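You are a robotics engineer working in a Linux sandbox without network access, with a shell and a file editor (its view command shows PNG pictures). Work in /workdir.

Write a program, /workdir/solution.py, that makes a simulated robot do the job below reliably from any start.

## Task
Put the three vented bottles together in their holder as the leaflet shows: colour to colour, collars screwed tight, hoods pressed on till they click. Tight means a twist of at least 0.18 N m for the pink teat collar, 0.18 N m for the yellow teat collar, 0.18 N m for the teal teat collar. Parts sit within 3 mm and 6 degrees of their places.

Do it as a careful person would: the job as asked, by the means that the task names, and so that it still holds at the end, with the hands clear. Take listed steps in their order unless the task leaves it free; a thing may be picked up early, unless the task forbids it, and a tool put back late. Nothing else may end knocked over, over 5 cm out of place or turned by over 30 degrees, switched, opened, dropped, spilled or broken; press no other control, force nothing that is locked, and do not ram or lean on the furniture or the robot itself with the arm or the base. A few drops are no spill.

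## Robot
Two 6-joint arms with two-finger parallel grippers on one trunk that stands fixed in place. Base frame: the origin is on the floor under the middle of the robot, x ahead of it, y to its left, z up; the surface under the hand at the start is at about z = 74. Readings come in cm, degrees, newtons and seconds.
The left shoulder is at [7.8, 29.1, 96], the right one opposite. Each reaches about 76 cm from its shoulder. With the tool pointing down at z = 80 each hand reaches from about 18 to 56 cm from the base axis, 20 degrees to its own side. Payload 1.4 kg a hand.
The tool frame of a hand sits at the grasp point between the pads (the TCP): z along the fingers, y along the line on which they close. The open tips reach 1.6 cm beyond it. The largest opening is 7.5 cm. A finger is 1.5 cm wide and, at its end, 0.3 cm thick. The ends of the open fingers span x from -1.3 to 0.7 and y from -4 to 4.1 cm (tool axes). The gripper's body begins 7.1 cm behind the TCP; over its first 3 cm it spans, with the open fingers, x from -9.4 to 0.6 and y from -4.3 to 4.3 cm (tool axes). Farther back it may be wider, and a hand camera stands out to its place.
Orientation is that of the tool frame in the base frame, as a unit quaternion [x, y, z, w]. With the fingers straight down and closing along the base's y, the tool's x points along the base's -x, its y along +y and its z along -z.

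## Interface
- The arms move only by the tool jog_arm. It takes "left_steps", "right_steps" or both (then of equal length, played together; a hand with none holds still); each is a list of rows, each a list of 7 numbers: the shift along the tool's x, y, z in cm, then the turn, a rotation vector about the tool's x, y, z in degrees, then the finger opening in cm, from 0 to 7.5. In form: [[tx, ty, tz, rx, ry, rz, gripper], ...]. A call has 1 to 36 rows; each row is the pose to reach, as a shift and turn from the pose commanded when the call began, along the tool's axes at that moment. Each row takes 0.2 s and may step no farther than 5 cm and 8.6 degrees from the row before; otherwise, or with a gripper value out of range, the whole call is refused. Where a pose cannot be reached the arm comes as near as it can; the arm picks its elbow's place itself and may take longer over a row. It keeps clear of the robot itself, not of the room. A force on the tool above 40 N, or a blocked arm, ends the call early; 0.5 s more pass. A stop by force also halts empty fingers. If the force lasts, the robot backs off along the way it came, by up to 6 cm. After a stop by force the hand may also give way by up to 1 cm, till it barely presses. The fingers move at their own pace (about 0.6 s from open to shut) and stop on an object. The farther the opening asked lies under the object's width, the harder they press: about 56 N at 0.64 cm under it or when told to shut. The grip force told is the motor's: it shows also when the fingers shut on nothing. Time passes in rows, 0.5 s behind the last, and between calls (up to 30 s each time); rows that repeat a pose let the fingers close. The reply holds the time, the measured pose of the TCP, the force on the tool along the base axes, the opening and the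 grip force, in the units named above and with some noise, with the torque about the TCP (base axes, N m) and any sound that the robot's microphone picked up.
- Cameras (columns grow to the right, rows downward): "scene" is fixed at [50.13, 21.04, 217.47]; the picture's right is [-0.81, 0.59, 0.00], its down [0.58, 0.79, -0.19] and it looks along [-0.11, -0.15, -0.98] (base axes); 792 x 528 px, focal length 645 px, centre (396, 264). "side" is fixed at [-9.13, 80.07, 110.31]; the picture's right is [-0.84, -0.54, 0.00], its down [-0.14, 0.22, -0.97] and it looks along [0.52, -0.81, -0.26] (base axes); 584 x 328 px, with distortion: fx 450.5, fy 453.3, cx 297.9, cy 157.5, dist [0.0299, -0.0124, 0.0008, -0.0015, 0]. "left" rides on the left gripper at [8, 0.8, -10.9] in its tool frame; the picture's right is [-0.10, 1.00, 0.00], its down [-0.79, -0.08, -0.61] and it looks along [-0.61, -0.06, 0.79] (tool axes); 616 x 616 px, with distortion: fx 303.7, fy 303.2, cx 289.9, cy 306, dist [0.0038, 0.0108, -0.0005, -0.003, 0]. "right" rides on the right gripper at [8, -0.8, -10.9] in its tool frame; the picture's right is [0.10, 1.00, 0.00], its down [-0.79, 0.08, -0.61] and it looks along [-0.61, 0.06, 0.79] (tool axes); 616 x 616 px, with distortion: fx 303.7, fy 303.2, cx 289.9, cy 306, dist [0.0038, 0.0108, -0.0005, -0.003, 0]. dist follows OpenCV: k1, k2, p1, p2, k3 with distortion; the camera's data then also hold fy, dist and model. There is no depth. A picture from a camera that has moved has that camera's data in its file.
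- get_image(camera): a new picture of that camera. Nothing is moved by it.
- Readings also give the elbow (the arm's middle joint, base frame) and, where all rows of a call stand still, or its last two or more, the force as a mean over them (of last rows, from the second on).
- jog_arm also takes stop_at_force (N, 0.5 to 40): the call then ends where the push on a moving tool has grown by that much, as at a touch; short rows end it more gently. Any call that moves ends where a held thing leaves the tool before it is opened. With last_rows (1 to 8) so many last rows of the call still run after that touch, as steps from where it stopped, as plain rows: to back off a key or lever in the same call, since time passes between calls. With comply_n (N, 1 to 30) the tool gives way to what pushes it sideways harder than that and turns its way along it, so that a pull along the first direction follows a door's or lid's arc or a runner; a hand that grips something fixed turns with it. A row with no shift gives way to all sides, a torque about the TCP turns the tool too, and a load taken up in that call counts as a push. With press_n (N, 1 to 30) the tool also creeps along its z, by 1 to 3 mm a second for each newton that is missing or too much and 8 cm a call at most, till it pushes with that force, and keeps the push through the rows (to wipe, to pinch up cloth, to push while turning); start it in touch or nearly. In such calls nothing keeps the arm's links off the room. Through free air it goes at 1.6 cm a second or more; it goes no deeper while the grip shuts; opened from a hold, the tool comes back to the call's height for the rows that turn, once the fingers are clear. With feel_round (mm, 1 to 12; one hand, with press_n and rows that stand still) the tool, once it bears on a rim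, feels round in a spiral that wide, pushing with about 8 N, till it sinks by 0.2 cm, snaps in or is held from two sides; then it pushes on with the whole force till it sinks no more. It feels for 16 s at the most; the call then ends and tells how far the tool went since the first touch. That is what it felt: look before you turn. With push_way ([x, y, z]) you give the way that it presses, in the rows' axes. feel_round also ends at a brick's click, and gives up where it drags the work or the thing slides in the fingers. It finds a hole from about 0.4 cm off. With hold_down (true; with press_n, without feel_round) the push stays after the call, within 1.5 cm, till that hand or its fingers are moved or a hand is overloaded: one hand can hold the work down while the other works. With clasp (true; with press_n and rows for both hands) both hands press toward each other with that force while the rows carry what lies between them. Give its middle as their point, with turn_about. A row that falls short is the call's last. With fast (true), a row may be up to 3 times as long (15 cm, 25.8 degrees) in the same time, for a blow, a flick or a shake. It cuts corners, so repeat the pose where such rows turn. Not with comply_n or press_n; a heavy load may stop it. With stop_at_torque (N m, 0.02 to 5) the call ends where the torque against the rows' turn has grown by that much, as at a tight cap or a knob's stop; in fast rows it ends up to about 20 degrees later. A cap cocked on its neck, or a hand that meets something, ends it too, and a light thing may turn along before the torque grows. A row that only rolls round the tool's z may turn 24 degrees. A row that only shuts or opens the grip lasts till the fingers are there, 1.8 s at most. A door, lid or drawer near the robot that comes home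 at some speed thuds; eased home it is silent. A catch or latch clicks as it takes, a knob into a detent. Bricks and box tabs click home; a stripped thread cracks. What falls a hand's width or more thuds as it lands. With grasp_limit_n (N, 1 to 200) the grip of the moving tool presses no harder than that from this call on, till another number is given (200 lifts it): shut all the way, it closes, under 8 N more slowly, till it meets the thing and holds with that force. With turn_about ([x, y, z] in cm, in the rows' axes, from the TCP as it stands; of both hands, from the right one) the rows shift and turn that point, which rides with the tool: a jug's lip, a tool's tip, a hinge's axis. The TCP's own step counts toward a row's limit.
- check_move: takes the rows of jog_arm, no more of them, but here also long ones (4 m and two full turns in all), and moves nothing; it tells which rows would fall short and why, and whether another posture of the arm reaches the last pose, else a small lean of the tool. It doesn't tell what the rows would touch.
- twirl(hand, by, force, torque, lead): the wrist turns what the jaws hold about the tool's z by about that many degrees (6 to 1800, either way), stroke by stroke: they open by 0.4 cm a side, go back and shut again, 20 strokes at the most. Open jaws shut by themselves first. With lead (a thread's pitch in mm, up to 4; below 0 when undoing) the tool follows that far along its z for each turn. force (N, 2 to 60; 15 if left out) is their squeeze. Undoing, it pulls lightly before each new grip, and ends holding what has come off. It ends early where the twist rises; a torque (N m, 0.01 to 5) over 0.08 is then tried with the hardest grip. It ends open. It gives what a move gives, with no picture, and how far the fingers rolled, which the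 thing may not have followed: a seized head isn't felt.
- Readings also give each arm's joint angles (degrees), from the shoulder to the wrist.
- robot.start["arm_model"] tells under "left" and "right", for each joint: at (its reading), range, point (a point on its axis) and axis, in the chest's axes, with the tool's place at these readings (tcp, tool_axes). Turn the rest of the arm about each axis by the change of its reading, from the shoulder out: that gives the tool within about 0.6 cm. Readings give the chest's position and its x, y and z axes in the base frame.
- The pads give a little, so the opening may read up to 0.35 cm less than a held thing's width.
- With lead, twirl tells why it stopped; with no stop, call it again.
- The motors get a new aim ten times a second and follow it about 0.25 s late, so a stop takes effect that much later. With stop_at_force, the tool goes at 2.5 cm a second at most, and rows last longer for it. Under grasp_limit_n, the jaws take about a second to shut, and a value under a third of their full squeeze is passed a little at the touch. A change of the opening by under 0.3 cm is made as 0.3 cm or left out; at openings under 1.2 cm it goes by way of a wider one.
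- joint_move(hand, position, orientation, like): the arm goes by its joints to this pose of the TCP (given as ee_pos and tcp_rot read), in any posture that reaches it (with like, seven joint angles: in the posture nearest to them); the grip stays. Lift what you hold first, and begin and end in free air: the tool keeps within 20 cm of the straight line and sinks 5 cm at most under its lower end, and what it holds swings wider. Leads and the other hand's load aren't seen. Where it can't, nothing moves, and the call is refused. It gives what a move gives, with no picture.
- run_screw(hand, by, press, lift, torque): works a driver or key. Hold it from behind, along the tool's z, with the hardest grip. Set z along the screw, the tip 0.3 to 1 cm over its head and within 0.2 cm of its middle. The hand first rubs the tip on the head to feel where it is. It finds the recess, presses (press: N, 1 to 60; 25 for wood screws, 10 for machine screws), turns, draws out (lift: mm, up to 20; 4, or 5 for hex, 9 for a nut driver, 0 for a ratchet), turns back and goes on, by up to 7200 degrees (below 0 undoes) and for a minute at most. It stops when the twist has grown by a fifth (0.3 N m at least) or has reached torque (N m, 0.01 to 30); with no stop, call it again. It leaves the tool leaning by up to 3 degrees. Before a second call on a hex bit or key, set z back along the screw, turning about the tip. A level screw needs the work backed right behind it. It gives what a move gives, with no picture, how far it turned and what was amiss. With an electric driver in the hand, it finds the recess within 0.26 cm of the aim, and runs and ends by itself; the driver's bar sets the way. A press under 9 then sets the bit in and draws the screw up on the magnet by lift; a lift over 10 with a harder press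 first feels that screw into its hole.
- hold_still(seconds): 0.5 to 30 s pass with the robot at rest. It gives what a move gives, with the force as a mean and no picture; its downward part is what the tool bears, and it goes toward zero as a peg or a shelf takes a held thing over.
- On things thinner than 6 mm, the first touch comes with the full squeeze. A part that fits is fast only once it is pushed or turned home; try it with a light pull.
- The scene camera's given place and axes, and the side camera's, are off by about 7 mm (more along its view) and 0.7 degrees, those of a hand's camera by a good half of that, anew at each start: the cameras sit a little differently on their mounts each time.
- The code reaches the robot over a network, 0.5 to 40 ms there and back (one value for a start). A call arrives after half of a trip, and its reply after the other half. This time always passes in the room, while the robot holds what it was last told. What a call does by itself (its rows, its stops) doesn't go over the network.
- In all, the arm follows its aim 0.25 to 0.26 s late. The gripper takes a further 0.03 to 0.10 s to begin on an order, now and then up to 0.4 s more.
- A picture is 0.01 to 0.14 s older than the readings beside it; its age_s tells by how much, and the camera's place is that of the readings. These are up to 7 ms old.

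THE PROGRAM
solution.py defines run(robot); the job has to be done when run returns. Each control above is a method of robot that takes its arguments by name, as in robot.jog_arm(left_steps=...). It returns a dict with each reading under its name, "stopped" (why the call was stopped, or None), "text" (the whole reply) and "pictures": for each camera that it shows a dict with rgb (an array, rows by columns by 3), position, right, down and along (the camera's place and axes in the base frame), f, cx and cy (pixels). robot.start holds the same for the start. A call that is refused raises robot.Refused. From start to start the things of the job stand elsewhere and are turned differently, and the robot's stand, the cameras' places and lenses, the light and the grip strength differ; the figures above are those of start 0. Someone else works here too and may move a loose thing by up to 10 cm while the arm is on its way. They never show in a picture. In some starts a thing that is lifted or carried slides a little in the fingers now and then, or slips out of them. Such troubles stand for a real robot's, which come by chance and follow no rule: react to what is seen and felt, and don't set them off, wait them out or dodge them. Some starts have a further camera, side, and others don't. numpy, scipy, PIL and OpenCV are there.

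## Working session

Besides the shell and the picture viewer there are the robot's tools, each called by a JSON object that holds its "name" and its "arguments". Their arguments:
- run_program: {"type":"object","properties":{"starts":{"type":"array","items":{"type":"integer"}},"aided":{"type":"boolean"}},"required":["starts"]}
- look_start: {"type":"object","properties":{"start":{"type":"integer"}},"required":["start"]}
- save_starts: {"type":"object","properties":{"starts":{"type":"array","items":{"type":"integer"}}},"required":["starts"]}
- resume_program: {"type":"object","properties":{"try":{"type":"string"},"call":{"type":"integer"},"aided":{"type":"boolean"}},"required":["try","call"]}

Start 0 reads:
time: 0.0
left_ee_pos: [29.93, 15.1, 96.83]
left_tcp_rot: [0.002, 1.0, 0.001, 0.005]
left_ft_force: [-0.1, 0.5, -0.3]
left_wrist_torque: [-0.03, 0.0, -0.01]
left_width: 7.5
left_grasp_force: 0.1
left_joint angles: [28.0, 10.0, 0.0, 96.2, 73.2, 90.4, 27.8]
left_elbow: [11.81, 26.89, 121.99]
right_ee_pos: [27.8, -44.57, 96.99]
right_tcp_rot: [0.004, 1.0, -0.008, -0.001]
right_ft_force: [1.2, -0.1, 0.0]
right_wrist_torque: [0.01, -0.03, 0.0]
right_width: 7.5
right_grasp_force: 0.0
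right_joint angles: [-28.7, 5.7, 0.0, 100.9, 73.0, 90.8, -28.2]
right_elbow: [10.11, -32.19, 122.3]
chest position: [0.0, 0.0, 95.97]
chest axes: [[1.0, 0.0, 0.0], [0.0, 1.0, 0.0], [0.0, 0.0, 1.0]]
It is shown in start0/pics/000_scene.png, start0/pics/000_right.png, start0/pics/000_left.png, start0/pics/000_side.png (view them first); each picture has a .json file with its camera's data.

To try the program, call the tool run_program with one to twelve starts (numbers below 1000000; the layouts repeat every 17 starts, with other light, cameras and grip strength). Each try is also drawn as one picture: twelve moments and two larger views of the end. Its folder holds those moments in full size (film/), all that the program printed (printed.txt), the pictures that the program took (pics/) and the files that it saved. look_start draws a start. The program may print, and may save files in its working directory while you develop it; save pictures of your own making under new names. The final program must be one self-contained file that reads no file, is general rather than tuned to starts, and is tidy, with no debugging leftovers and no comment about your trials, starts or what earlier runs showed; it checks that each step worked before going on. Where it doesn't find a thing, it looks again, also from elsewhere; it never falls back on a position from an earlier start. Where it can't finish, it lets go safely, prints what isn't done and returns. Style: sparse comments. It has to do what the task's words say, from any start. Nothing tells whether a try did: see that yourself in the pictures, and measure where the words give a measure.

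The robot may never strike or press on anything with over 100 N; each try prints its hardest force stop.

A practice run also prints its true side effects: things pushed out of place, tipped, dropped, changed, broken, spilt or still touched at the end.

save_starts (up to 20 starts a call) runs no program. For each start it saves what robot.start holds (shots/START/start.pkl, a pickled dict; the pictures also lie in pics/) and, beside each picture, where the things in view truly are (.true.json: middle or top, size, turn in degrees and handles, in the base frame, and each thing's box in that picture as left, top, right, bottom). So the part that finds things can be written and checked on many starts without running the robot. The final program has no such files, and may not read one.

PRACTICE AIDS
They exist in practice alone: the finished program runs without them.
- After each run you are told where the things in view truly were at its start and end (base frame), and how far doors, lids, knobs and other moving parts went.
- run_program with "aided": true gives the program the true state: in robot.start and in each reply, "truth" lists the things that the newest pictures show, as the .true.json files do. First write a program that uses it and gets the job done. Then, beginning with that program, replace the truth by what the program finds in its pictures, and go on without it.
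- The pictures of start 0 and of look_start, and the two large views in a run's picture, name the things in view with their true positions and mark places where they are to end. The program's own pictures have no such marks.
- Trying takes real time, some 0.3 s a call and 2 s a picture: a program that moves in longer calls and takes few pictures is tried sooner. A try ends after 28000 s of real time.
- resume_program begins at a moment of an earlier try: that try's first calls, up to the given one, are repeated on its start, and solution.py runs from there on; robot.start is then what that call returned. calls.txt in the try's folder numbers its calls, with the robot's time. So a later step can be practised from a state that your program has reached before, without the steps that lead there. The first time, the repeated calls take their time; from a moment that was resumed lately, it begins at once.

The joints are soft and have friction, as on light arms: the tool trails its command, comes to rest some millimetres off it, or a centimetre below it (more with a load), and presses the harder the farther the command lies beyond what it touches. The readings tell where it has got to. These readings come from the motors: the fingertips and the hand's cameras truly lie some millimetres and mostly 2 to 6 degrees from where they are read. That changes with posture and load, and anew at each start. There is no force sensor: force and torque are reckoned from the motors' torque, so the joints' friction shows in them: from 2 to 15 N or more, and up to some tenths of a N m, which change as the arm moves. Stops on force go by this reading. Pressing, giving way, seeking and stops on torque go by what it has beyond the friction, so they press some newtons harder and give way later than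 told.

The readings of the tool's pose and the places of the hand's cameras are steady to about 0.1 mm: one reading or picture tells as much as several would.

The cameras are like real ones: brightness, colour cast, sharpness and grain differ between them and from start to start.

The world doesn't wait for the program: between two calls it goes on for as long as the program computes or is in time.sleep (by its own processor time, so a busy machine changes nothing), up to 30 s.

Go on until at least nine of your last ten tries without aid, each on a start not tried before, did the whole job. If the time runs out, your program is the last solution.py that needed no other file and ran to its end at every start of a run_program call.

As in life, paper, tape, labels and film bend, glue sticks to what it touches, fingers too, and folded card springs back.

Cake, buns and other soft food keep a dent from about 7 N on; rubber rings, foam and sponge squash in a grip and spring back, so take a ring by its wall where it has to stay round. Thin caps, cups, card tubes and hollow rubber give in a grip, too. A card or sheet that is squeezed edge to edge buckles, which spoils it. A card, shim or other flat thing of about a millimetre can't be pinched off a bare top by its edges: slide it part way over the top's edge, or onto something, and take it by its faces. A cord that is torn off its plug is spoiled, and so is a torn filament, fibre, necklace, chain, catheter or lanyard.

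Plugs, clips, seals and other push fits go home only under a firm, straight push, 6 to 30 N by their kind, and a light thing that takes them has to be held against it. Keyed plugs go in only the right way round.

```bash
cd /workdir; ls -laR . | head -50; for f in start0/pics/*.json; do echo $f; cat $f; echo; done; nproc; free -g; python3 --version
```

```text
.:
total 16
drwxr-xr-x  4 agent agent 4096 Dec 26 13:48 .
drwxr-xr-x 22 root  root  4096 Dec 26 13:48 ..
drwxr-xr-x  2 agent agent 4096 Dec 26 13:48 pics
drwxr-xr-x  3 agent agent 4096 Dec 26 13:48 start0

./pics:
total 8
drwxr-xr-x 2 agent agent 4096 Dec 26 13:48 .
drwxr-xr-x 4 agent agent 4096 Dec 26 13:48 ..

./start0:
total 12
drwxr-xr-x 3 agent agent 4096 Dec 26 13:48 .
drwxr-xr-x 4 agent agent 4096 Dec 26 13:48 ..
drwxr-xr-x 2 agent agent 4096 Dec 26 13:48 pics

./start0/pics:
total 1876
drwxr-xr-x 2 agent agent   4096 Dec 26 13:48 .
drwxr-xr-x 3 agent agent   4096 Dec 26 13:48 ..
-rw-r--r-- 1 agent agent    273 Jan  1  1970 000_left.json
-rw-r--r-- 1 agent agent 469660 Jan  1  1970 000_left.png
-rw-r--r-- 1 agent agent    274 Jan  1  1970 000_right.json
-rw-r--r-- 1 agent agent 500333 Jan  1  1970 000_right.png
-rw-r--r-- 1 agent agent    195 Jan  1  1970 000_scene.json
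-rw-r--r-- 1 agent agent 651281 Jan  1  1970 000_scene.png
-rw-r--r-- 1 agent agent    276 Jan  1  1970 000_side.json
-rw-r--r-- 1 agent agent 265321 Jan  1  1970 000_side.png
start0/pics/000_left.json
{"position": [21.84, 15.92, 107.73], "right": [0.1012, 0.9949, 0.003], "down": [0.7796, -0.0811, 0.6209], "along": [0.618, -0.0605, -0.7838], "f": 303.7, "cx": 289.9, "cy": 306.0, "fy": 303.2, "dist": [0.0038, 0.0108, -0.0005, -0.003, 0], "model": "radial", "age_s": 0.119}
start0/pics/000_right.json
{"position": [19.81, -45.13, 107.95], "right": [-0.0891, 0.9959, -0.0164], "down": [0.788, 0.0805, 0.6104], "along": [0.6092, 0.0414, -0.792], "f": 303.7, "cx": 289.9, "cy": 306.0, "fy": 303.2, "dist": [0.0038, 0.0108, -0.0005, -0.003, 0], "model": "radial", "age_s": 0.104}
start0/pics/000_scene.json
{"position": [50.13, 21.04, 217.47], "right": [-0.8081, 0.589, 0.0], "down": [0.5781, 0.7932, -0.1911], "along": [-0.1126, -0.1545, -0.9816], "f": 645.3, "cx": 396.0, "cy": 264.0, "age_s": 0.117}
start0/pics/000_side.json
{"position": [-9.13, 80.07, 110.31], "right": [-0.8429, -0.5381, 0.0], "down": [-0.1389, 0.2176, -0.9661], "along": [0.5199, -0.8143, -0.2581], "f": 450.5, "cx": 297.9, "cy": 157.5, "fy": 453.3, "dist": [0.0299, -0.0124, 0.0008, -0.0015, 0], "model": "radial", "age_s": 0.115}
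2
               total        used        free      shared  buff/cache   available
Mem:               3           0           3           0           0           3
Swap:              0           0           0
Python 3.13.15
```

View /workdir/start0/pics/000_scene.png

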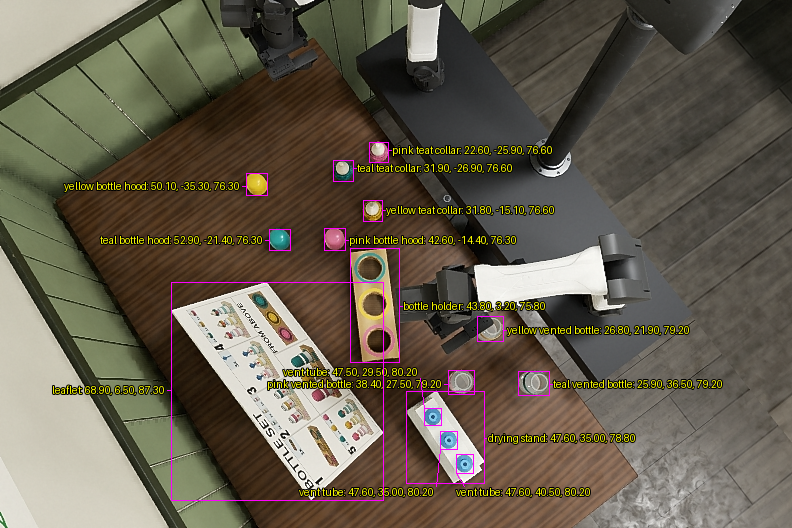

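View /workdir/start0/pics/000_right.png

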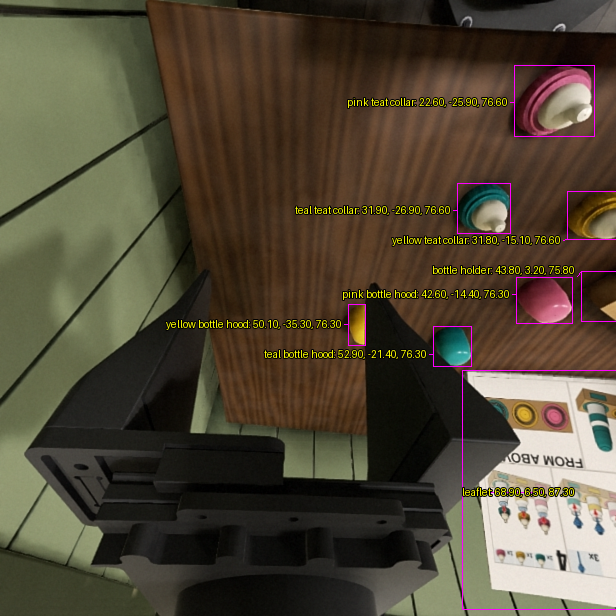

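View /workdir/start0/pics/000_left.png

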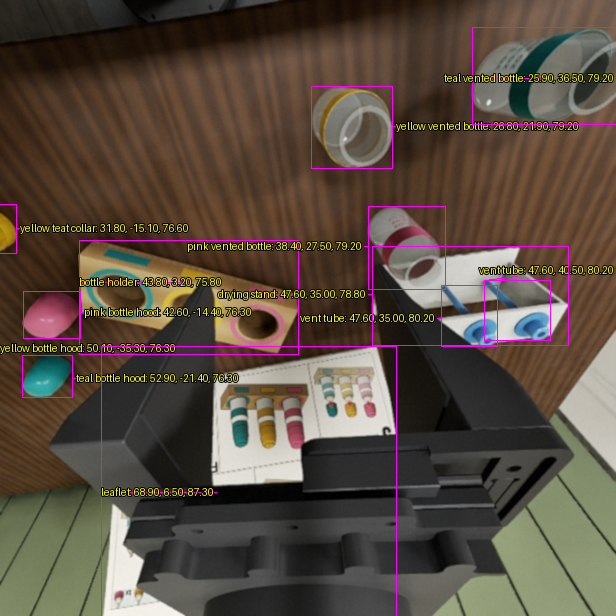

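View /workdir/start0/pics/000_side.png

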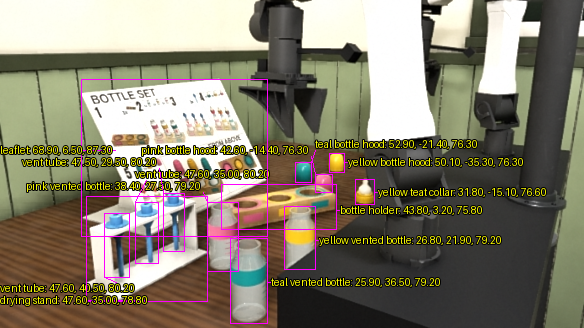

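{"name": "save_starts", "arguments": {"starts": [0,1,2,3,4,5,6,7,8,9,10,11,12,13,14,15,16]}}

```text
shots/0: start.pkl, pics/000_scene.true.json, pics/000_right.true.json, pics/000_left.true.json, pics/000_side.true.json
shots/1: start.pkl, pics/000_scene.true.json, pics/000_right.true.json, pics/000_left.true.json, pics/000_side.true.json
shots/2: start.pkl, pics/000_scene.true.json, pics/000_right.true.json, pics/000_left.true.json, pics/000_side.true.json
shots/3: start.pkl, pics/000_scene.true.json, pics/000_right.true.json, pics/000_left.true.json, pics/000_side.true.json
shots/4: start.pkl, pics/000_scene.true.json, pics/000_right.true.json, pics/000_left.true.json, pics/000_side.true.json
shots/5: start.pkl, pics/000_scene.true.json, pics/000_right.true.json, pics/000_left.true.json, pics/000_side.true.json
shots/6: start.pkl, pics/000_scene.true.json, pics/000_right.true.json, pics/000_left.true.json, pics/000_side.true.json
shots/7: start.pkl, pics/000_scene.true.json, pics/000_right.true.json, pics/000_left.true.json, pics/000_side.true.json
shots/8: start.pkl, pics/000_scene.true.json, pics/000_right.true.json, pics/000_left.true.json, pics/000_side.true.json
shots/9: start.pkl, pics/000_scene.true.json, pics/000_right.true.json, pics/000_left.true.json, pics/000_side.true.json
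shots/10: start.pkl, pics/000_scene.true.json, pics/000_right.true.json, pics/000_left.true.json, pics/000_side.true.json
shots/11: start.pkl, pics/000_scene.true.json, pics/000_right.true.json, pics/000_left.true.json, pics/000_side.true.json
shots/12: start.pkl, pics/000_scene.true.json, pics/000_right.true.json, pics/000_left.true.json, pics/000_side.true.json
shots/13: start.pkl, pics/000_scene.true.json, pics/000_right.true.json, pics/000_left.true.json, pics/000_side.true.json
shots/14: start.pkl, pics/000_scene.true.json, pics/000_right.true.json, pics/000_left.true.json, pics/000_side.true.json
shots/15: start.pkl, pics/000_scene.true.json, pics/000_right.true.json, pics/000_left.true.json, pics/000_side.true.json
shots/16: start.pkl, pics/000_scene.true.json, pics/000_right.true.json, pics/000_left.true.json, pics/000_side.true.json
```

```bash
cd /workdir; ls -R shots/0 shots/1; cat shots/0/pics/000_scene.true.json; python3 -c "
import pickle
d=pickle.load(open('shots/0/start.pkl','rb'))
for k,v in d.items():
    if k=='pictures':
        for c,p in v.items():
            print(c,{a:(b if a!='rgb' else b.shape) for a,b in p.items()})
    else: print(k,v)
"
```

```text
shots/0:
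pics
start.pkl

shots/0/pics:
000_left.json
000_left.png
000_left.true.json
000_right.json
000_right.png
000_right.true.json
000_scene.json
000_scene.png
000_scene.true.json
000_side.json
000_side.png
000_side.true.json

shots/1:
pics
start.pkl

shots/1/pics:
000_left.json
000_left.png
000_left.true.json
000_right.json
000_right.png
000_right.true.json
000_scene.json
000_scene.png
000_scene.true.json
000_side.json
000_side.png
000_side.true.json
{"time_s": 0.0, "things": [{"name": "bottle holder", "centre": [43.8, 3.2, 75.8], "size": [24.0, 8.0, 3.7], "yaw": -118.0, "tilt": 0, "foot_top_z": [74.0, 77.7], "box": [350, 248, 399, 362]}, {"name": "pink vented bottle", "centre": [38.4, 27.5, 79.2], "size": [4.8, 4.8, 10.4], "yaw": -104.0, "tilt": 0, "foot_top_z": [74.0, 84.4], "box": [448, 370, 474, 394]}, {"name": "vent tube", "centre": [47.6, 40.5, 80.2], "size": [3.4, 3.4, 10.1], "yaw": -91.0, "tilt": 0, "foot_top_z": [75.2, 85.3], "box": [456, 454, 473, 473]}, {"name": "yellow vented bottle", "centre": [26.8, 21.9, 79.2], "size": [4.8, 4.8, 10.4], "yaw": -70.0, "tilt": 0, "foot_top_z": [74.0, 84.4], "box": [477, 316, 503, 341]}, {"name": "vent tube", "centre": [47.6, 35.0, 80.2], "size": [3.4, 3.4, 10.1], "yaw": -91.0, "tilt": 0, "foot_top_z": [75.2, 85.3], "box": [440, 431, 457, 449]}, {"name": "teal vented bottle", "centre": [25.9, 36.5, 79.2], "size": [4.8, 4.8, 10.4], "yaw": -63.0, "tilt": 0, "foot_top_z": [74.0, 84.4], "box": [518, 371, 549, 395]}, {"name": "vent tube", "centre": [47.5, 29.5, 80.2], "size": [3.4, 3.4, 10.1], "yaw": -91.0, "tilt": 0, "foot_top_z": [75.2, 85.3], "box": [424, 408, 441, 425]}, {"name": "pink teat collar", "centre": [22.6, -25.9, 76.6], "size": [4.5, 4.5, 5.2], "yaw": -4.0, "tilt": 0, "foot_top_z": [74.0, 79.2], "box": [369, 142, 388, 162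]}, {"name": "pink bottle hood", "centre": [42.6, -14.4, 76.3], "size": [4.5, 4.5, 4.6], "yaw": -16.0, "tilt": 0, "foot_top_z": [74.0, 78.6], "box": [324, 228, 345, 250]}, {"name": "yellow teat collar", "centre": [31.8, -15.1, 76.6], "size": [4.5, 4.5, 5.2], "yaw": 30.0, "tilt": 0, "foot_top_z": [74.0, 79.2], "box": [363, 200, 382, 221]}, {"name": "yellow bottle hood", "centre": [50.1, -35.3, 76.3], "size": [4.5, 4.5, 4.6], "yaw": -37.0, "tilt": 0, "foot_top_z": [74.0, 78.6], "box": [246, 173, 267, 195]}, {"name": "teal teat collar", "centre": [31.9, -26.9, 76.6], "size": [4.5, 4.5, 5.2], "yaw": -22.0, "tilt": 0, "foot_top_z": [74.0, 79.2], "box": [333, 160, 353, 181]}, {"name": "teal bottle hood", "centre": [52.9, -21.4, 76.3], "size": [4.5, 4.5, 4.6], "yaw": 18.0, "tilt": 0, "foot_top_z": [74.0, 78.6], "box": [269, 229, 290, 250]}, {"name": "drying stand", "centre": [47.6, 35.0, 78.8], "size": [18.0, 8.0, 9.7], "yaw": -91.0, "tilt": 0, "foot_top_z": [74.0, 83.7], "box": [406, 391, 484, 483]}, {"name": "leaflet", "centre": [68.9, 6.5, 87.3], "size": [42.0, 19.3, 26.5], "yaw": -86.0, "tilt": 0, "foot_top_z": [74.0, 100.5], "box": [171, 282, 383, 500]}]}stopped None
text time: 0.0
left_ee_pos: [29.93, 15.1, 96.83]
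left_tcp_rot: [0.002, 1.0, 0.001, 0.005]
left_ft_force: [-0.1, 0.5, -0.3]
left_wrist_torque: [-0.03, 0.0, -0.01]
left_width: 7.5
left_grasp_force: 0.1
left_joint angles: [28.0, 10.0, 0.0, 96.2, 73.2, 90.4, 27.8]
left_elbow: [11.81, 26.89, 121.99]
right_ee_pos: [27.8, -44.57, 96.99]
right_tcp_rot: [0.004, 1.0, -0.008, -0.001]
right_ft_force: [1.2, -0.1, 0.0]
right_wrist_torque: [0.01, -0.03, 0.0]
right_width: 7.5
right_grasp_force: 0.0
right_joint angles: [-28.7, 5.7, 0.0, 100.9, 73.0, 90.8, -28.2]
right_elbow: [10.11, -32.19, 122.3]
chest position: [0.0, 0.0, 95.97]
chest axes: [[1.0, 0.0, 0.0], [0.0, 1.0, 0.0], [0.0, 0.0, 1.0]]
time 0.0
left_ee_pos [29.93, 15.1, 96.83]
left_tcp_rot [0.002, 1.0, 0.001, 0.005]
left_ft_force [-0.1, 0.5, -0.3]
left_wrist_torque [-0.03, 0.0, -0.01]
left_width 7.5
left_grasp_force 0.1
left_joint angles [28.0, 10.0, 0.0, 96.2, 73.2, 90.4, 27.8]
left_elbow [11.81, 26.89, 121.99]
right_ee_pos [27.8, -44.57, 96.99]
right_tcp_rot [0.004, 1.0, -0.008, -0.001]
right_ft_force [1.2, -0.1, 0.0]
right_wrist_torque [0.01, -0.03, 0.0]
right_width 7.5
right_grasp_force 0.0
right_joint angles [-28.7, 5.7, 0.0, 100.9, 73.0, 90.8, -28.2]
right_elbow [10.11, -32.19, 122.3]
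chest position [0.0, 0.0, 95.97]
chest axes [[1.0, 0.0, 0.0], [0.0, 1.0, 0.0], [0.0, 0.0, 1.0]]
scene {'position': array([ 50.13,  21.04, 217.47]), 'right': array([-0.8081,  0.589 ,  0.    ]), 'down': array([ 0.5781,  0.7932, -0.1911]), 'along': array([-0.1126, -0.1545, -0.9816]), 'f': 645.3, 'cx': 396.0, 'cy': 264.0, 'age_s': 0.117, 'rgb': (528, 792, 3)}
right {'position': array([ 19.81, -45.13, 107.95]), 'right': array([-0.0891,  0.9959, -0.0164]), 'down': array([0.788 , 0.0805, 0.6104]), 'along': array([ 0.6092,  0.0414, -0.792 ]), 'f': 303.7, 'cx': 289.9, 'cy': 306.0, 'fy': 303.2, 'dist': array([ 0.0038,  0.0108, -0.0005, -0.003 ,  0.    ]), 'model': 'radial', 'age_s': 0.104, 'rgb': (616, 616, 3)}
left {'position': array([ 21.84,  15.92, 107.73]), 'right': array([0.1012, 0.9949, 0.003 ]), 'down': array([ 0.7796, -0.0811,  0.6209]), 'along': array([ 0.618 , -0.0605, -0.7838]), 'f': 303.7, 'cx': 289.9, 'cy': 306.0, 'fy': 303.2, 'dist': array([ 0.0038,  0.0108, -0.0005, -0.003 ,  0.    ]), 'model': 'radial', 'age_s': 0.119, 'rgb': (616, 616, 3)}
side {'position': array([ -9.13,  80.07, 110.31]), 'right': array([-0.8429, -0.5381,  0.    ]), 'down': array([-0.1389,  0.2176, -0.9661]), 'along': array([ 0.5199, -0.8143, -0.2581]), 'f': 450.5, 'cx': 297.9, 'cy': 157.5, 'fy': 453.3, 'dist': array([ 0.0299, -0.0124,  0.0008, -0.0015,  0.    ]), 'model': 'radial', 'age_s': 0.115, 'rgb': (328, 584, 3)}
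arm_model {'left': {'at': [27.98, 10.02, 0.0, 96.22, 73.24, 90.4, 27.78], 'range': [[-148.0, 173.0], [-88.0, 118.0], [0.0, 0.0], [2.0, 175.0], [-88.0, 88.0], [2.0, 178.0], [-118.0, 118.0]], 'point': [[6.0, 30.0, -4.09], [7.77, 29.06, 0.0], [7.77, 29.06, 0.0], [11.82, 26.9, 26.0], [34.08, 15.08, 24.9], [37.62, 13.2, 17.54], [34.18, 15.06, 13.98]], 'axis': [[0.0, 0.0, -1.0], [0.4692, 0.8831, 0.0], [0.0, 0.0, 0.0], [0.4692, 0.8831, 0.0], [0.4692, 0.8831, 0.0], [0.8831, -0.4692, 0.009], [-0.0112, -0.0019, 0.9999]], 'slides': [False, False, False, False, False, False, False], 'tcp': [29.92, 15.1, 0.83], 'tool_axes': [[-0.9999, 0.0034, -0.0112], [0.0034, 1.0, 0.0019], [0.0112, 0.0019, -0.9999]]}, 'right': {'at': [-28.65, 5.73, 0.0, 100.91, 72.97, 90.84, -28.18], 'range': [[-148.0, 173.0], [-88.0, 118.0], [0.0, 0.0], [2.0, 175.0], [-88.0, 88.0], [2.0, 178.0], [-118.0, 118.0]], 'point': [[6.0, -30.0, -4.09], [7.76, -30.96, 0.0], [7.76, -30.96, 0.0], [10.07, -32.22, 26.27], [32.18, -44.3, 25.0], [35.69, -46.22, 17.63], [32.22, -44.38, 14.07]], 'axis': [[0.0, 0.0, 1.0], [0.4795, 0.8775, 0.0], [0.0, 0.0, 0.0], [0.4795, 0.8775, 0.0], [0.4795, 0.8775, 0.0], [-0.8775, 0.4795, -0.0069], [-0.001, -0.0162, -0.9999]], 'slides': [False, False, False, False, False, False, False], 'tcp': [27.8, -44.56, 0.98], 'tool_axes': [[-1.0, 0.0083, 0.0009], [0.0083, 0.9998, -0.0163], [-0.001, -0.0162, -0.9999]]}}
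```

```bash
cd /workdir; mkdir -p dev view; cat > dev/summ.py <<'E'
import pickle,json,numpy as np,glob,sys
for s in sorted(int(x.split('/')[1]) for x in glob.glob('shots/*')):
    d=pickle.load(open(f'shots/{s}/start.pkl','rb'))
    th={}
    for f in glob.glob(f'shots/{s}/pics/*.true.json'):
        for t in json.load(open(f))['things']:
            th[(t['name'],tuple(t['centre']))]=t
    print('==',s,d['left_ee_pos'],d['right_ee_pos'],d['chest position'],[ (c,d[c]['rgb'].shape[:2],round(d[c]['f'])) for c in ('scene','side','left','right') if c in d], d['scene']['position'], d['side']['position'] if 'side' in d else None)
    for k in sorted(th):
        t=th[k]; print('   ',t['name'],t['centre'],t['size'],t['yaw'],t['tilt'],t['foot_top_z'])
E
python3 dev/summ.py
```

```text
Traceback (most recent call last):
  File "/workdir/dev/summ.py", line 8, in <module>
    print('==',s,d['left_ee_pos'],d['right_ee_pos'],d['chest position'],[ (c,d[c]['rgb'].shape[:2],round(d[c]['f'])) for c in ('scene','side','left','right') if c in d], d['scene']['position'], d['side']['position'] if 'side' in d else None)
                                                                                                                                                                          ~^^^^^^^^^
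KeyError: 'scene'
```

```bash
cd /workdir; python3 -c "
import pickle,cv2,numpy as np
ims=[]
for s in range(17):
    d=pickle.load(open(f'shots/{s}/start.pkl','rb'))
    im=d['scene']['rgb'][:,:,::-1].copy()
    im=cv2.resize(im,(792,528))
    cv2.putText(im,str(s),(10,30),0,1,(0,0,255),2)
    ims.append(im)
ims.append(ims[0]*0)
for k in range(3):
    a=ims[k*6:k*6+6]
    cv2.imwrite(f'view/scenes{k}.png',np.vstack([np.hstack(a[i*2:i*2+2]) for i in range(3)]))
"
```

```text
Traceback (most recent call last):
  File "<string>", line 6, in <module>
    im=d['scene']['rgb'][:,:,::-1].copy()
       ~^^^^^^^^^
KeyError: 'scene'
```

```bash
cd /workdir; sed -i "s/\[ (c,d\[c\]\['rgb'\].shape\[:2\],round(d\[c\]\['f'\])) for c in ('scene','side','left','right') if c in d\], d\['scene'\]\['position'\], d\['side'\]\['position'\] if 'side' in d else None/[(c,p['rgb'].shape[:2],round(p['f']),p['position'] if c[0]=='s' else '') for c,p in d['pictures'].items()]/" dev/summ.py; python3 dev/summ.py | cut -c1-260 > view/summ.txt; grep == view/summ.txt; head -70 view/summ.txt | grep -v ==; python3 -c "
import pickle,cv2,numpy as np
ims=[]
for s in range(17):
    d=pickle.load(open(f'shots/{s}/start.pkl','rb'))['pictures']
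    im=d['scene']['rgb'][:,:,::-1].copy()
    im=cv2.resize(im,(792,528))
    cv2.putText(im,str(s),(10,30),0,1,(0,0,255),2)
    ims.append(im)
ims.append(ims[0]*0)
for k in range(3):
    a=ims[k*6:k*6+6]
    cv2.imwrite(f'view/scenes{k}.png',np.vstack([np.hstack(a[i*2:i*2+2]) for i in range(3)]))
"
```

```text
== 0 [29.93, 15.1, 96.83] [27.8, -44.57, 96.99] [0.0, 0.0, 95.97] [('scene', (528, 792), 645, array([ 50.13,  21.04, 217.47])), ('right', (616, 616), 304, ''), ('left', (616, 616), 304, ''), ('side', (328, 584), 450, array([ -9.13,  80.07, 110.31]))]
== 1 [31.16, 11.63, 96.92] [30.22, -13.94, 96.79] [-0.0, 0.01, 96.0] [('scene', (528, 792), 647, array([ 50.93,   3.81, 179.04])), ('right', (616, 616), 304, ''), ('left', (616, 616), 304, ''), ('side', (328, 584), 443, array([ -9.22,  73.48, 108.56]))]
== 2 [24.27, 48.46, 102.45] [32.06, -9.88, 96.8] [-0.0, -0.0, 96.02] [('scene', (528, 792), 688, array([ -2.44, -27.94, 210.27])), ('right', (616, 616), 304, ''), ('left', (616, 616), 304, ''), ('side', (328, 584), 450, array([ 58.98,  87.57, 118.77]))]
== 3 [31.31, 11.33, 96.89] [25.15, -10.99, 102.36] [-0.01, -0.01, 96.0] [('scene', (528, 792), 725, array([ 67.9 ,   9.11, 209.79])), ('right', (616, 616), 304, ''), ('left', (616, 616), 304, ''), ('side', (328, 584), 450, array([ -0.36,  80.69, 108.86]))]
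== 4 [30.72, 13.1, 101.2] [26.55, -6.98, 96.8] [-0.0, 0.0, 96.0] [('scene', (528, 792), 563, array([ 54.9 ,  -4.24, 181.25])), ('right', (616, 616), 304, ''), ('left', (616, 616), 304, ''), ('side', (328, 584), 435, array([ -3.15,  77.09, 125.12]))]
== 5 [30.23, 13.84, 101.84] [31.52, -9.72, 96.81] [0.01, -0.01, 95.98] [('scene', (528, 792), 725, array([ 22.96,   6.49, 214.59])), ('right', (616, 616), 304, ''), ('left', (616, 616), 304, ''), ('side', (328, 584), 450, array([ -3.82,  78.18, 111.69]))]
== 6 [33.69, 20.93, 96.81] [32.24, -8.99, 96.84] [0.0, 0.02, 96.0] [('scene', (528, 792), 465, array([ 49.96, -15.83, 178.75])), ('right', (616, 616), 304, ''), ('left', (616, 616), 304, ''), ('side', (328, 584), 450, array([  6.74,  85.89, 120.13]))]
== 7 [28.86, 16.78, 102.92] [31.88, -9.59, 96.85] [-0.0, 0.0, 96.0] [('scene', (528, 792), 690, array([ 44.49,  31.46, 216.18])), ('right', (616, 616), 304, ''), ('left', (616, 616), 304, ''), ('side', (328, 584), 450, array([  7.23,  89.26, 110.37]))]
== 8 [34.18, 19.51, 96.78] [25.33, -9.87, 100.92] [0.02, -0.02, 96.01] [('scene', (528, 792), 494, array([ 29.68, -30.97, 177.73])), ('right', (616, 616), 304, ''), ('left', (616, 616), 304, ''), ('side', (328, 584), 450, array([-13.07, 108.41, 134.63]))]
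== 9 [29.51, 15.24, 103.05] [26.71, -4.79, 96.89] [-0.0, -0.01, 95.99] [('scene', (528, 792), 725, array([ 42.38, -30.25, 211.58])), ('right', (616, 616), 304, ''), ('left', (616, 616), 304, ''), ('side', (328, 584), 450, array([ -2.19,  82.46, 120.83]))]
== 10 [30.39, 13.68, 96.81] [31.3, -11.25, 96.8] [0.02, -0.0, 96.01] [('scene', (528, 792), 478, array([ 58.59,  -4.58, 177.16])), ('right', (616, 616), 304, ''), ('left', (616, 616), 304, ''), ('side', (328, 584), 450, array([-40.9 ,  94.42, 119.21]))]
== 11 [29.47, 14.96, 96.83] [31.12, -12.14, 99.46] [-0.0, -0.01, 96.01] [('scene', (528, 792), 655, array([ 50.53,  16.35, 215.05])), ('right', (616, 616), 304, ''), ('left', (616, 616), 304, ''), ('side', (328, 584), 443, array([ 20.85,  87.  , 117.14]))]
== 12 [25.05, 10.81, 102.01] [30.44, -14.18, 96.83] [0.0, 0.01, 95.98] [('scene', (528, 792), 692, array([ 64.05,  -8.61, 174.8 ])), ('right', (616, 616), 304, ''), ('left', (616, 616), 304, ''), ('side', (328, 584), 393, array([ 16.44,  81.85, 123.92]))]
== 13 [33.93, 19.95, 96.79] [32.01, -9.3, 96.79] [-0.01, 0.01, 96.0] [('scene', (528, 792), 685, array([ 46.09, -23.24, 218.13])), ('right', (616, 616), 304, ''), ('left', (616, 616), 304, ''), ('side', (328, 584), 450, array([-96.34, 163.46, 153.63]))]
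== 14 [28.89, 16.73, 102.36] [31.55, -11.04, 96.81] [0.01, 0.01, 95.98] [('scene', (528, 792), 725, array([ 69.69, -32.74, 210.76])), ('right', (616, 616), 304, ''), ('left', (616, 616), 304, ''), ('side', (328, 584), 450, array([ 11.28,  82.74, 128.53]))]
== 15 [30.31, 14.34, 96.85] [30.58, -30.07, 96.78] [-0.0, 0.0, 95.99] [('scene', (528, 792), 589, array([ 21.36,   5.47, 178.59])), ('right', (616, 616), 304, ''), ('left', (616, 616), 304, ''), ('side', (328, 584), 450, array([ 19.94,  84.48, 112.68]))]
== 16 [31.0, 12.12, 96.85] [31.49, -10.92, 96.86] [-0.01, -0.01, 96.01] [('scene', (528, 792), 704, array([ 50.99,   8.78, 215.24])), ('right', (616, 616), 304, ''), ('left', (616, 616), 304, ''), ('side', (328, 584), 450, array([ 30.81,  83.84, 123.48]))]
    bottle holder [43.8, 3.2, 75.8] [24.0, 8.0, 3.7] -118.0 0 [74.0, 77.7]
    drying stand [47.6, 35.0, 78.8] [18.0, 8.0, 9.7] -91.0 0 [74.0, 83.7]
    leaflet [68.9, 6.5, 87.3] [42.0, 19.3, 26.5] -86.0 0 [74.0, 100.5]
    pink bottle hood [42.6, -14.4, 76.3] [4.5, 4.5, 4.6] -16.0 0 [74.0, 78.6]
    pink teat collar [22.6, -25.9, 76.6] [4.5, 4.5, 5.2] -4.0 0 [74.0, 79.2]
    pink vented bottle [38.4, 27.5, 79.2] [4.8, 4.8, 10.4] -104.0 0 [74.0, 84.4]
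    teal bottle hood [52.9, -21.4, 76.3] [4.5, 4.5, 4.6] 18.0 0 [74.0, 78.6]
    teal teat collar [31.9, -26.9, 76.6] [4.5, 4.5, 5.2] -22.0 0 [74.0, 79.2]
    teal vented bottle [25.9, 36.5, 79.2] [4.8, 4.8, 10.4] -63.0 0 [74.0, 84.4]
    vent tube [47.5, 29.5, 80.2] [3.4, 3.4, 10.1] -91.0 0 [75.2, 85.3]
    vent tube [47.6, 35.0, 80.2] [3.4, 3.4, 10.1] -91.0 0 [75.2, 85.3]
    vent tube [47.6, 40.5, 80.2] [3.4, 3.4, 10.1] -91.0 0 [75.2, 85.3]
    yellow bottle hood [50.1, -35.3, 76.3] [4.5, 4.5, 4.6] -37.0 0 [74.0, 78.6]
    yellow teat collar [31.8, -15.1, 76.6] [4.5, 4.5, 5.2] 30.0 0 [74.0, 79.2]
    yellow vented bottle [26.8, 21.9, 79.2] [4.8, 4.8, 10.4] -70.0 0 [74.0, 84.4]
    bottle holder [46.0, 2.3, 75.8] [24.0, 8.0, 3.7] -94.0 0 [74.0, 77.7]
    drying stand [49.4, 26.2, 78.8] [18.0, 8.0, 9.7] -84.0 0 [74.0, 83.7]
    leaflet [70.7, 4.3, 87.3] [42.0, 19.3, 26.5] -78.0 0 [74.0, 100.5]
    pink bottle hood [43.9, -16.9, 76.3] [4.5, 4.5, 4.6] 6.0 0 [74.0, 78.6]
    pink teat collar [36.6, -38.4, 76.6] [4.5, 4.5, 5.2] -9.0 0 [74.0, 79.2]
    pink vented bottle [37.4, 34.7, 79.2] [4.8, 4.8, 10.4] -112.0 0 [74.0, 84.4]
    teal bottle hood [54.7, -24.1, 76.3] [4.5, 4.5, 4.6] 11.0 0 [74.0, 78.6]
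    teal teat collar [25.9, -23.0, 76.6] [4.5, 4.5, 5.2] 19.0 0 [74.0, 79.2]
    teal vented bottle [25.0, 38.0, 79.2] [4.8, 4.8, 10.4] -89.0 0 [74.0, 84.4]
    vent tube [48.8, 31.6, 80.2] [3.4, 3.4, 10.1] -84.0 0 [75.2, 85.3]
    vent tube [49.4, 26.2, 80.2] [3.4, 3.4, 10.1] -84.0 0 [75.2, 85.3]
    vent tube [50.0, 20.7, 80.2] [3.4, 3.4, 10.1] -84.0 0 [75.2, 85.3]
    yellow bottle hood [37.7, -25.0, 76.3] [4.5, 4.5, 4.6] 1.0 0 [74.0, 78.6]
    yellow teat collar [34.0, -15.3, 76.6] [4.5, 4.5, 5.2] 37.0 0 [74.0, 79.2]
    yellow vented bottle [30.7, 26.6, 79.2] [4.8, 4.8, 10.4] -94.0 0 [74.0, 84.4]
    bottle holder [44.4, 5.9, 75.8] [24.0, 8.0, 3.7] -76.0 0 [74.0, 77.7]
    drying stand [55.3, 35.7, 78.8] [18.0, 8.0, 9.7] -73.0 0 [74.0, 83.7]
    leaflet [70.0, -8.4, 87.3] [42.0, 19.3, 26.5] -79.0 0 [74.0, 100.5]
    pink bottle hood [51.9, -17.3, 76.3] [4.5, 4.5, 4.6] 33.0 0 [74.0, 78.6]
    pink teat collar [33.8, -33.4, 76.6] [4.5, 4.5, 5.2] 26.0 0 [74.0, 79.2]
    pink vented bottle [41.4, 35.0, 79.2] [4.8, 4.8, 10.4] -113.0 0 [74.0, 84.4]
    teal bottle hood [49.8, -24.8, 76.3] [4.5, 4.5, 4.6] 4.0 0 [74.0, 78.6]
    teal teat collar [34.9, -19.4, 76.6] [4.5, 4.5, 5.2] 39.0 0 [74.0, 79.2]
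    teal vented bottle [29.4, 36.7, 79.2] [4.8, 4.8, 10.4] -63.0 0 [74.0, 84.4]
    vent tube [53.6, 40.9, 80.2] [3.4, 3.4, 10.1] -73.0 0 [75.2, 85.3]
    vent tube [55.3, 35.7, 80.2] [3.4, 3.4, 10.1] -73.0 0 [75.2, 85.3]
    vent tube [56.9, 30.4, 80.2] [3.4, 3.4, 10.1] -73.0 0 [75.2, 85.3]
    yellow bottle hood [43.3, -36.2, 76.3] [4.5, 4.5, 4.6] -32.0 0 [74.0, 78.6]
    yellow teat collar [25.4, -10.2, 76.6] [4.5, 4.5, 5.2] 37.0 0 [74.0, 79.2]
    yellow vented bottle [25.2, 20.0, 79.2] [4.8, 4.8, 10.4] -104.0 0 [74.0, 84.4]
    bottle holder [36.6, 3.5, 75.8] [24.0, 8.0, 3.7] -98.0 0 [74.0, 77.7]
    drying stand [51.0, 26.9, 78.8] [18.0, 8.0, 9.7] -83.0 0 [74.0, 83.7]
    leaflet [70.7, 8.7, 87.3] [42.0, 19.3, 26.5] -96.0 0 [74.0, 100.5]
    pink bottle hood [53.2, -10.3, 76.3] [4.5, 4.5, 4.6] -33.0 0 [74.0, 78.6]
    pink teat collar [29.7, -30.4, 76.6] [4.5, 4.5, 5.2] 6.0 0 [74.0, 79.2]
    pink vented bottle [41.1, 34.8, 79.2] [4.8, 4.8, 10.4] -149.0 0 [74.0, 84.4]
    teal bottle hood [60.9, -24.0, 76.3] [4.5, 4.5, 4.6] -19.0 0 [74.0, 78.6]
    teal teat collar [24.6, -17.5, 76.6] [4.5, 4.5, 5.2] 14.0 0 [74.0, 79.2]
    teal vented bottle [29.5, 33.8, 79.2] [4.8, 4.8, 10.4] -59.0 0 [74.0, 84.4]
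    vent tube [50.3, 32.3, 80.2] [3.4, 3.4, 10.1] -83.0 0 [75.2, 85.3]
    vent tube [51.0, 26.9, 80.2] [3.4, 3.4, 10.1] -83.0 0 [75.2, 85.3]
    vent tube [51.7, 21.4, 80.2] [3.4, 3.4, 10.1] -83.0 0 [75.2, 85.3]
    yellow bottle hood [49.7, -34.0, 76.3] [4.5, 4.5, 4.6] 16.0 0 [74.0, 78.6]
    yellow teat collar [36.1, -15.7, 76.6] [4.5, 4.5, 5.2] -29.0 0 [74.0, 79.2]
    yellow vented bottle [23.4, 20.4, 79.2] [4.8, 4.8, 10.4] -84.0 0 [74.0, 84.4]
    bottle holder [46.0, 1.9, 75.8] [24.0, 8.0, 3.7] -60.0 0 [74.0, 77.7]
    drying stand [53.8, 31.1, 78.8] [18.0, 8.0, 9.7] -105.0 0 [74.0, 83.7]
    pink bottle hood [51.0, -18.3, 76.3] [4.5, 4.5, 4.6] 9.0 0 [74.0, 78.6]
    pink teat collar [31.4, -34.8, 76.6] [4.5, 4.5, 5.2] 14.0 0 [74.0, 79.2]
    pink vented bottle [39.8, 20.4, 79.2] [4.8, 4.8, 10.4] -75.0 0 [74.0, 84.4]
```

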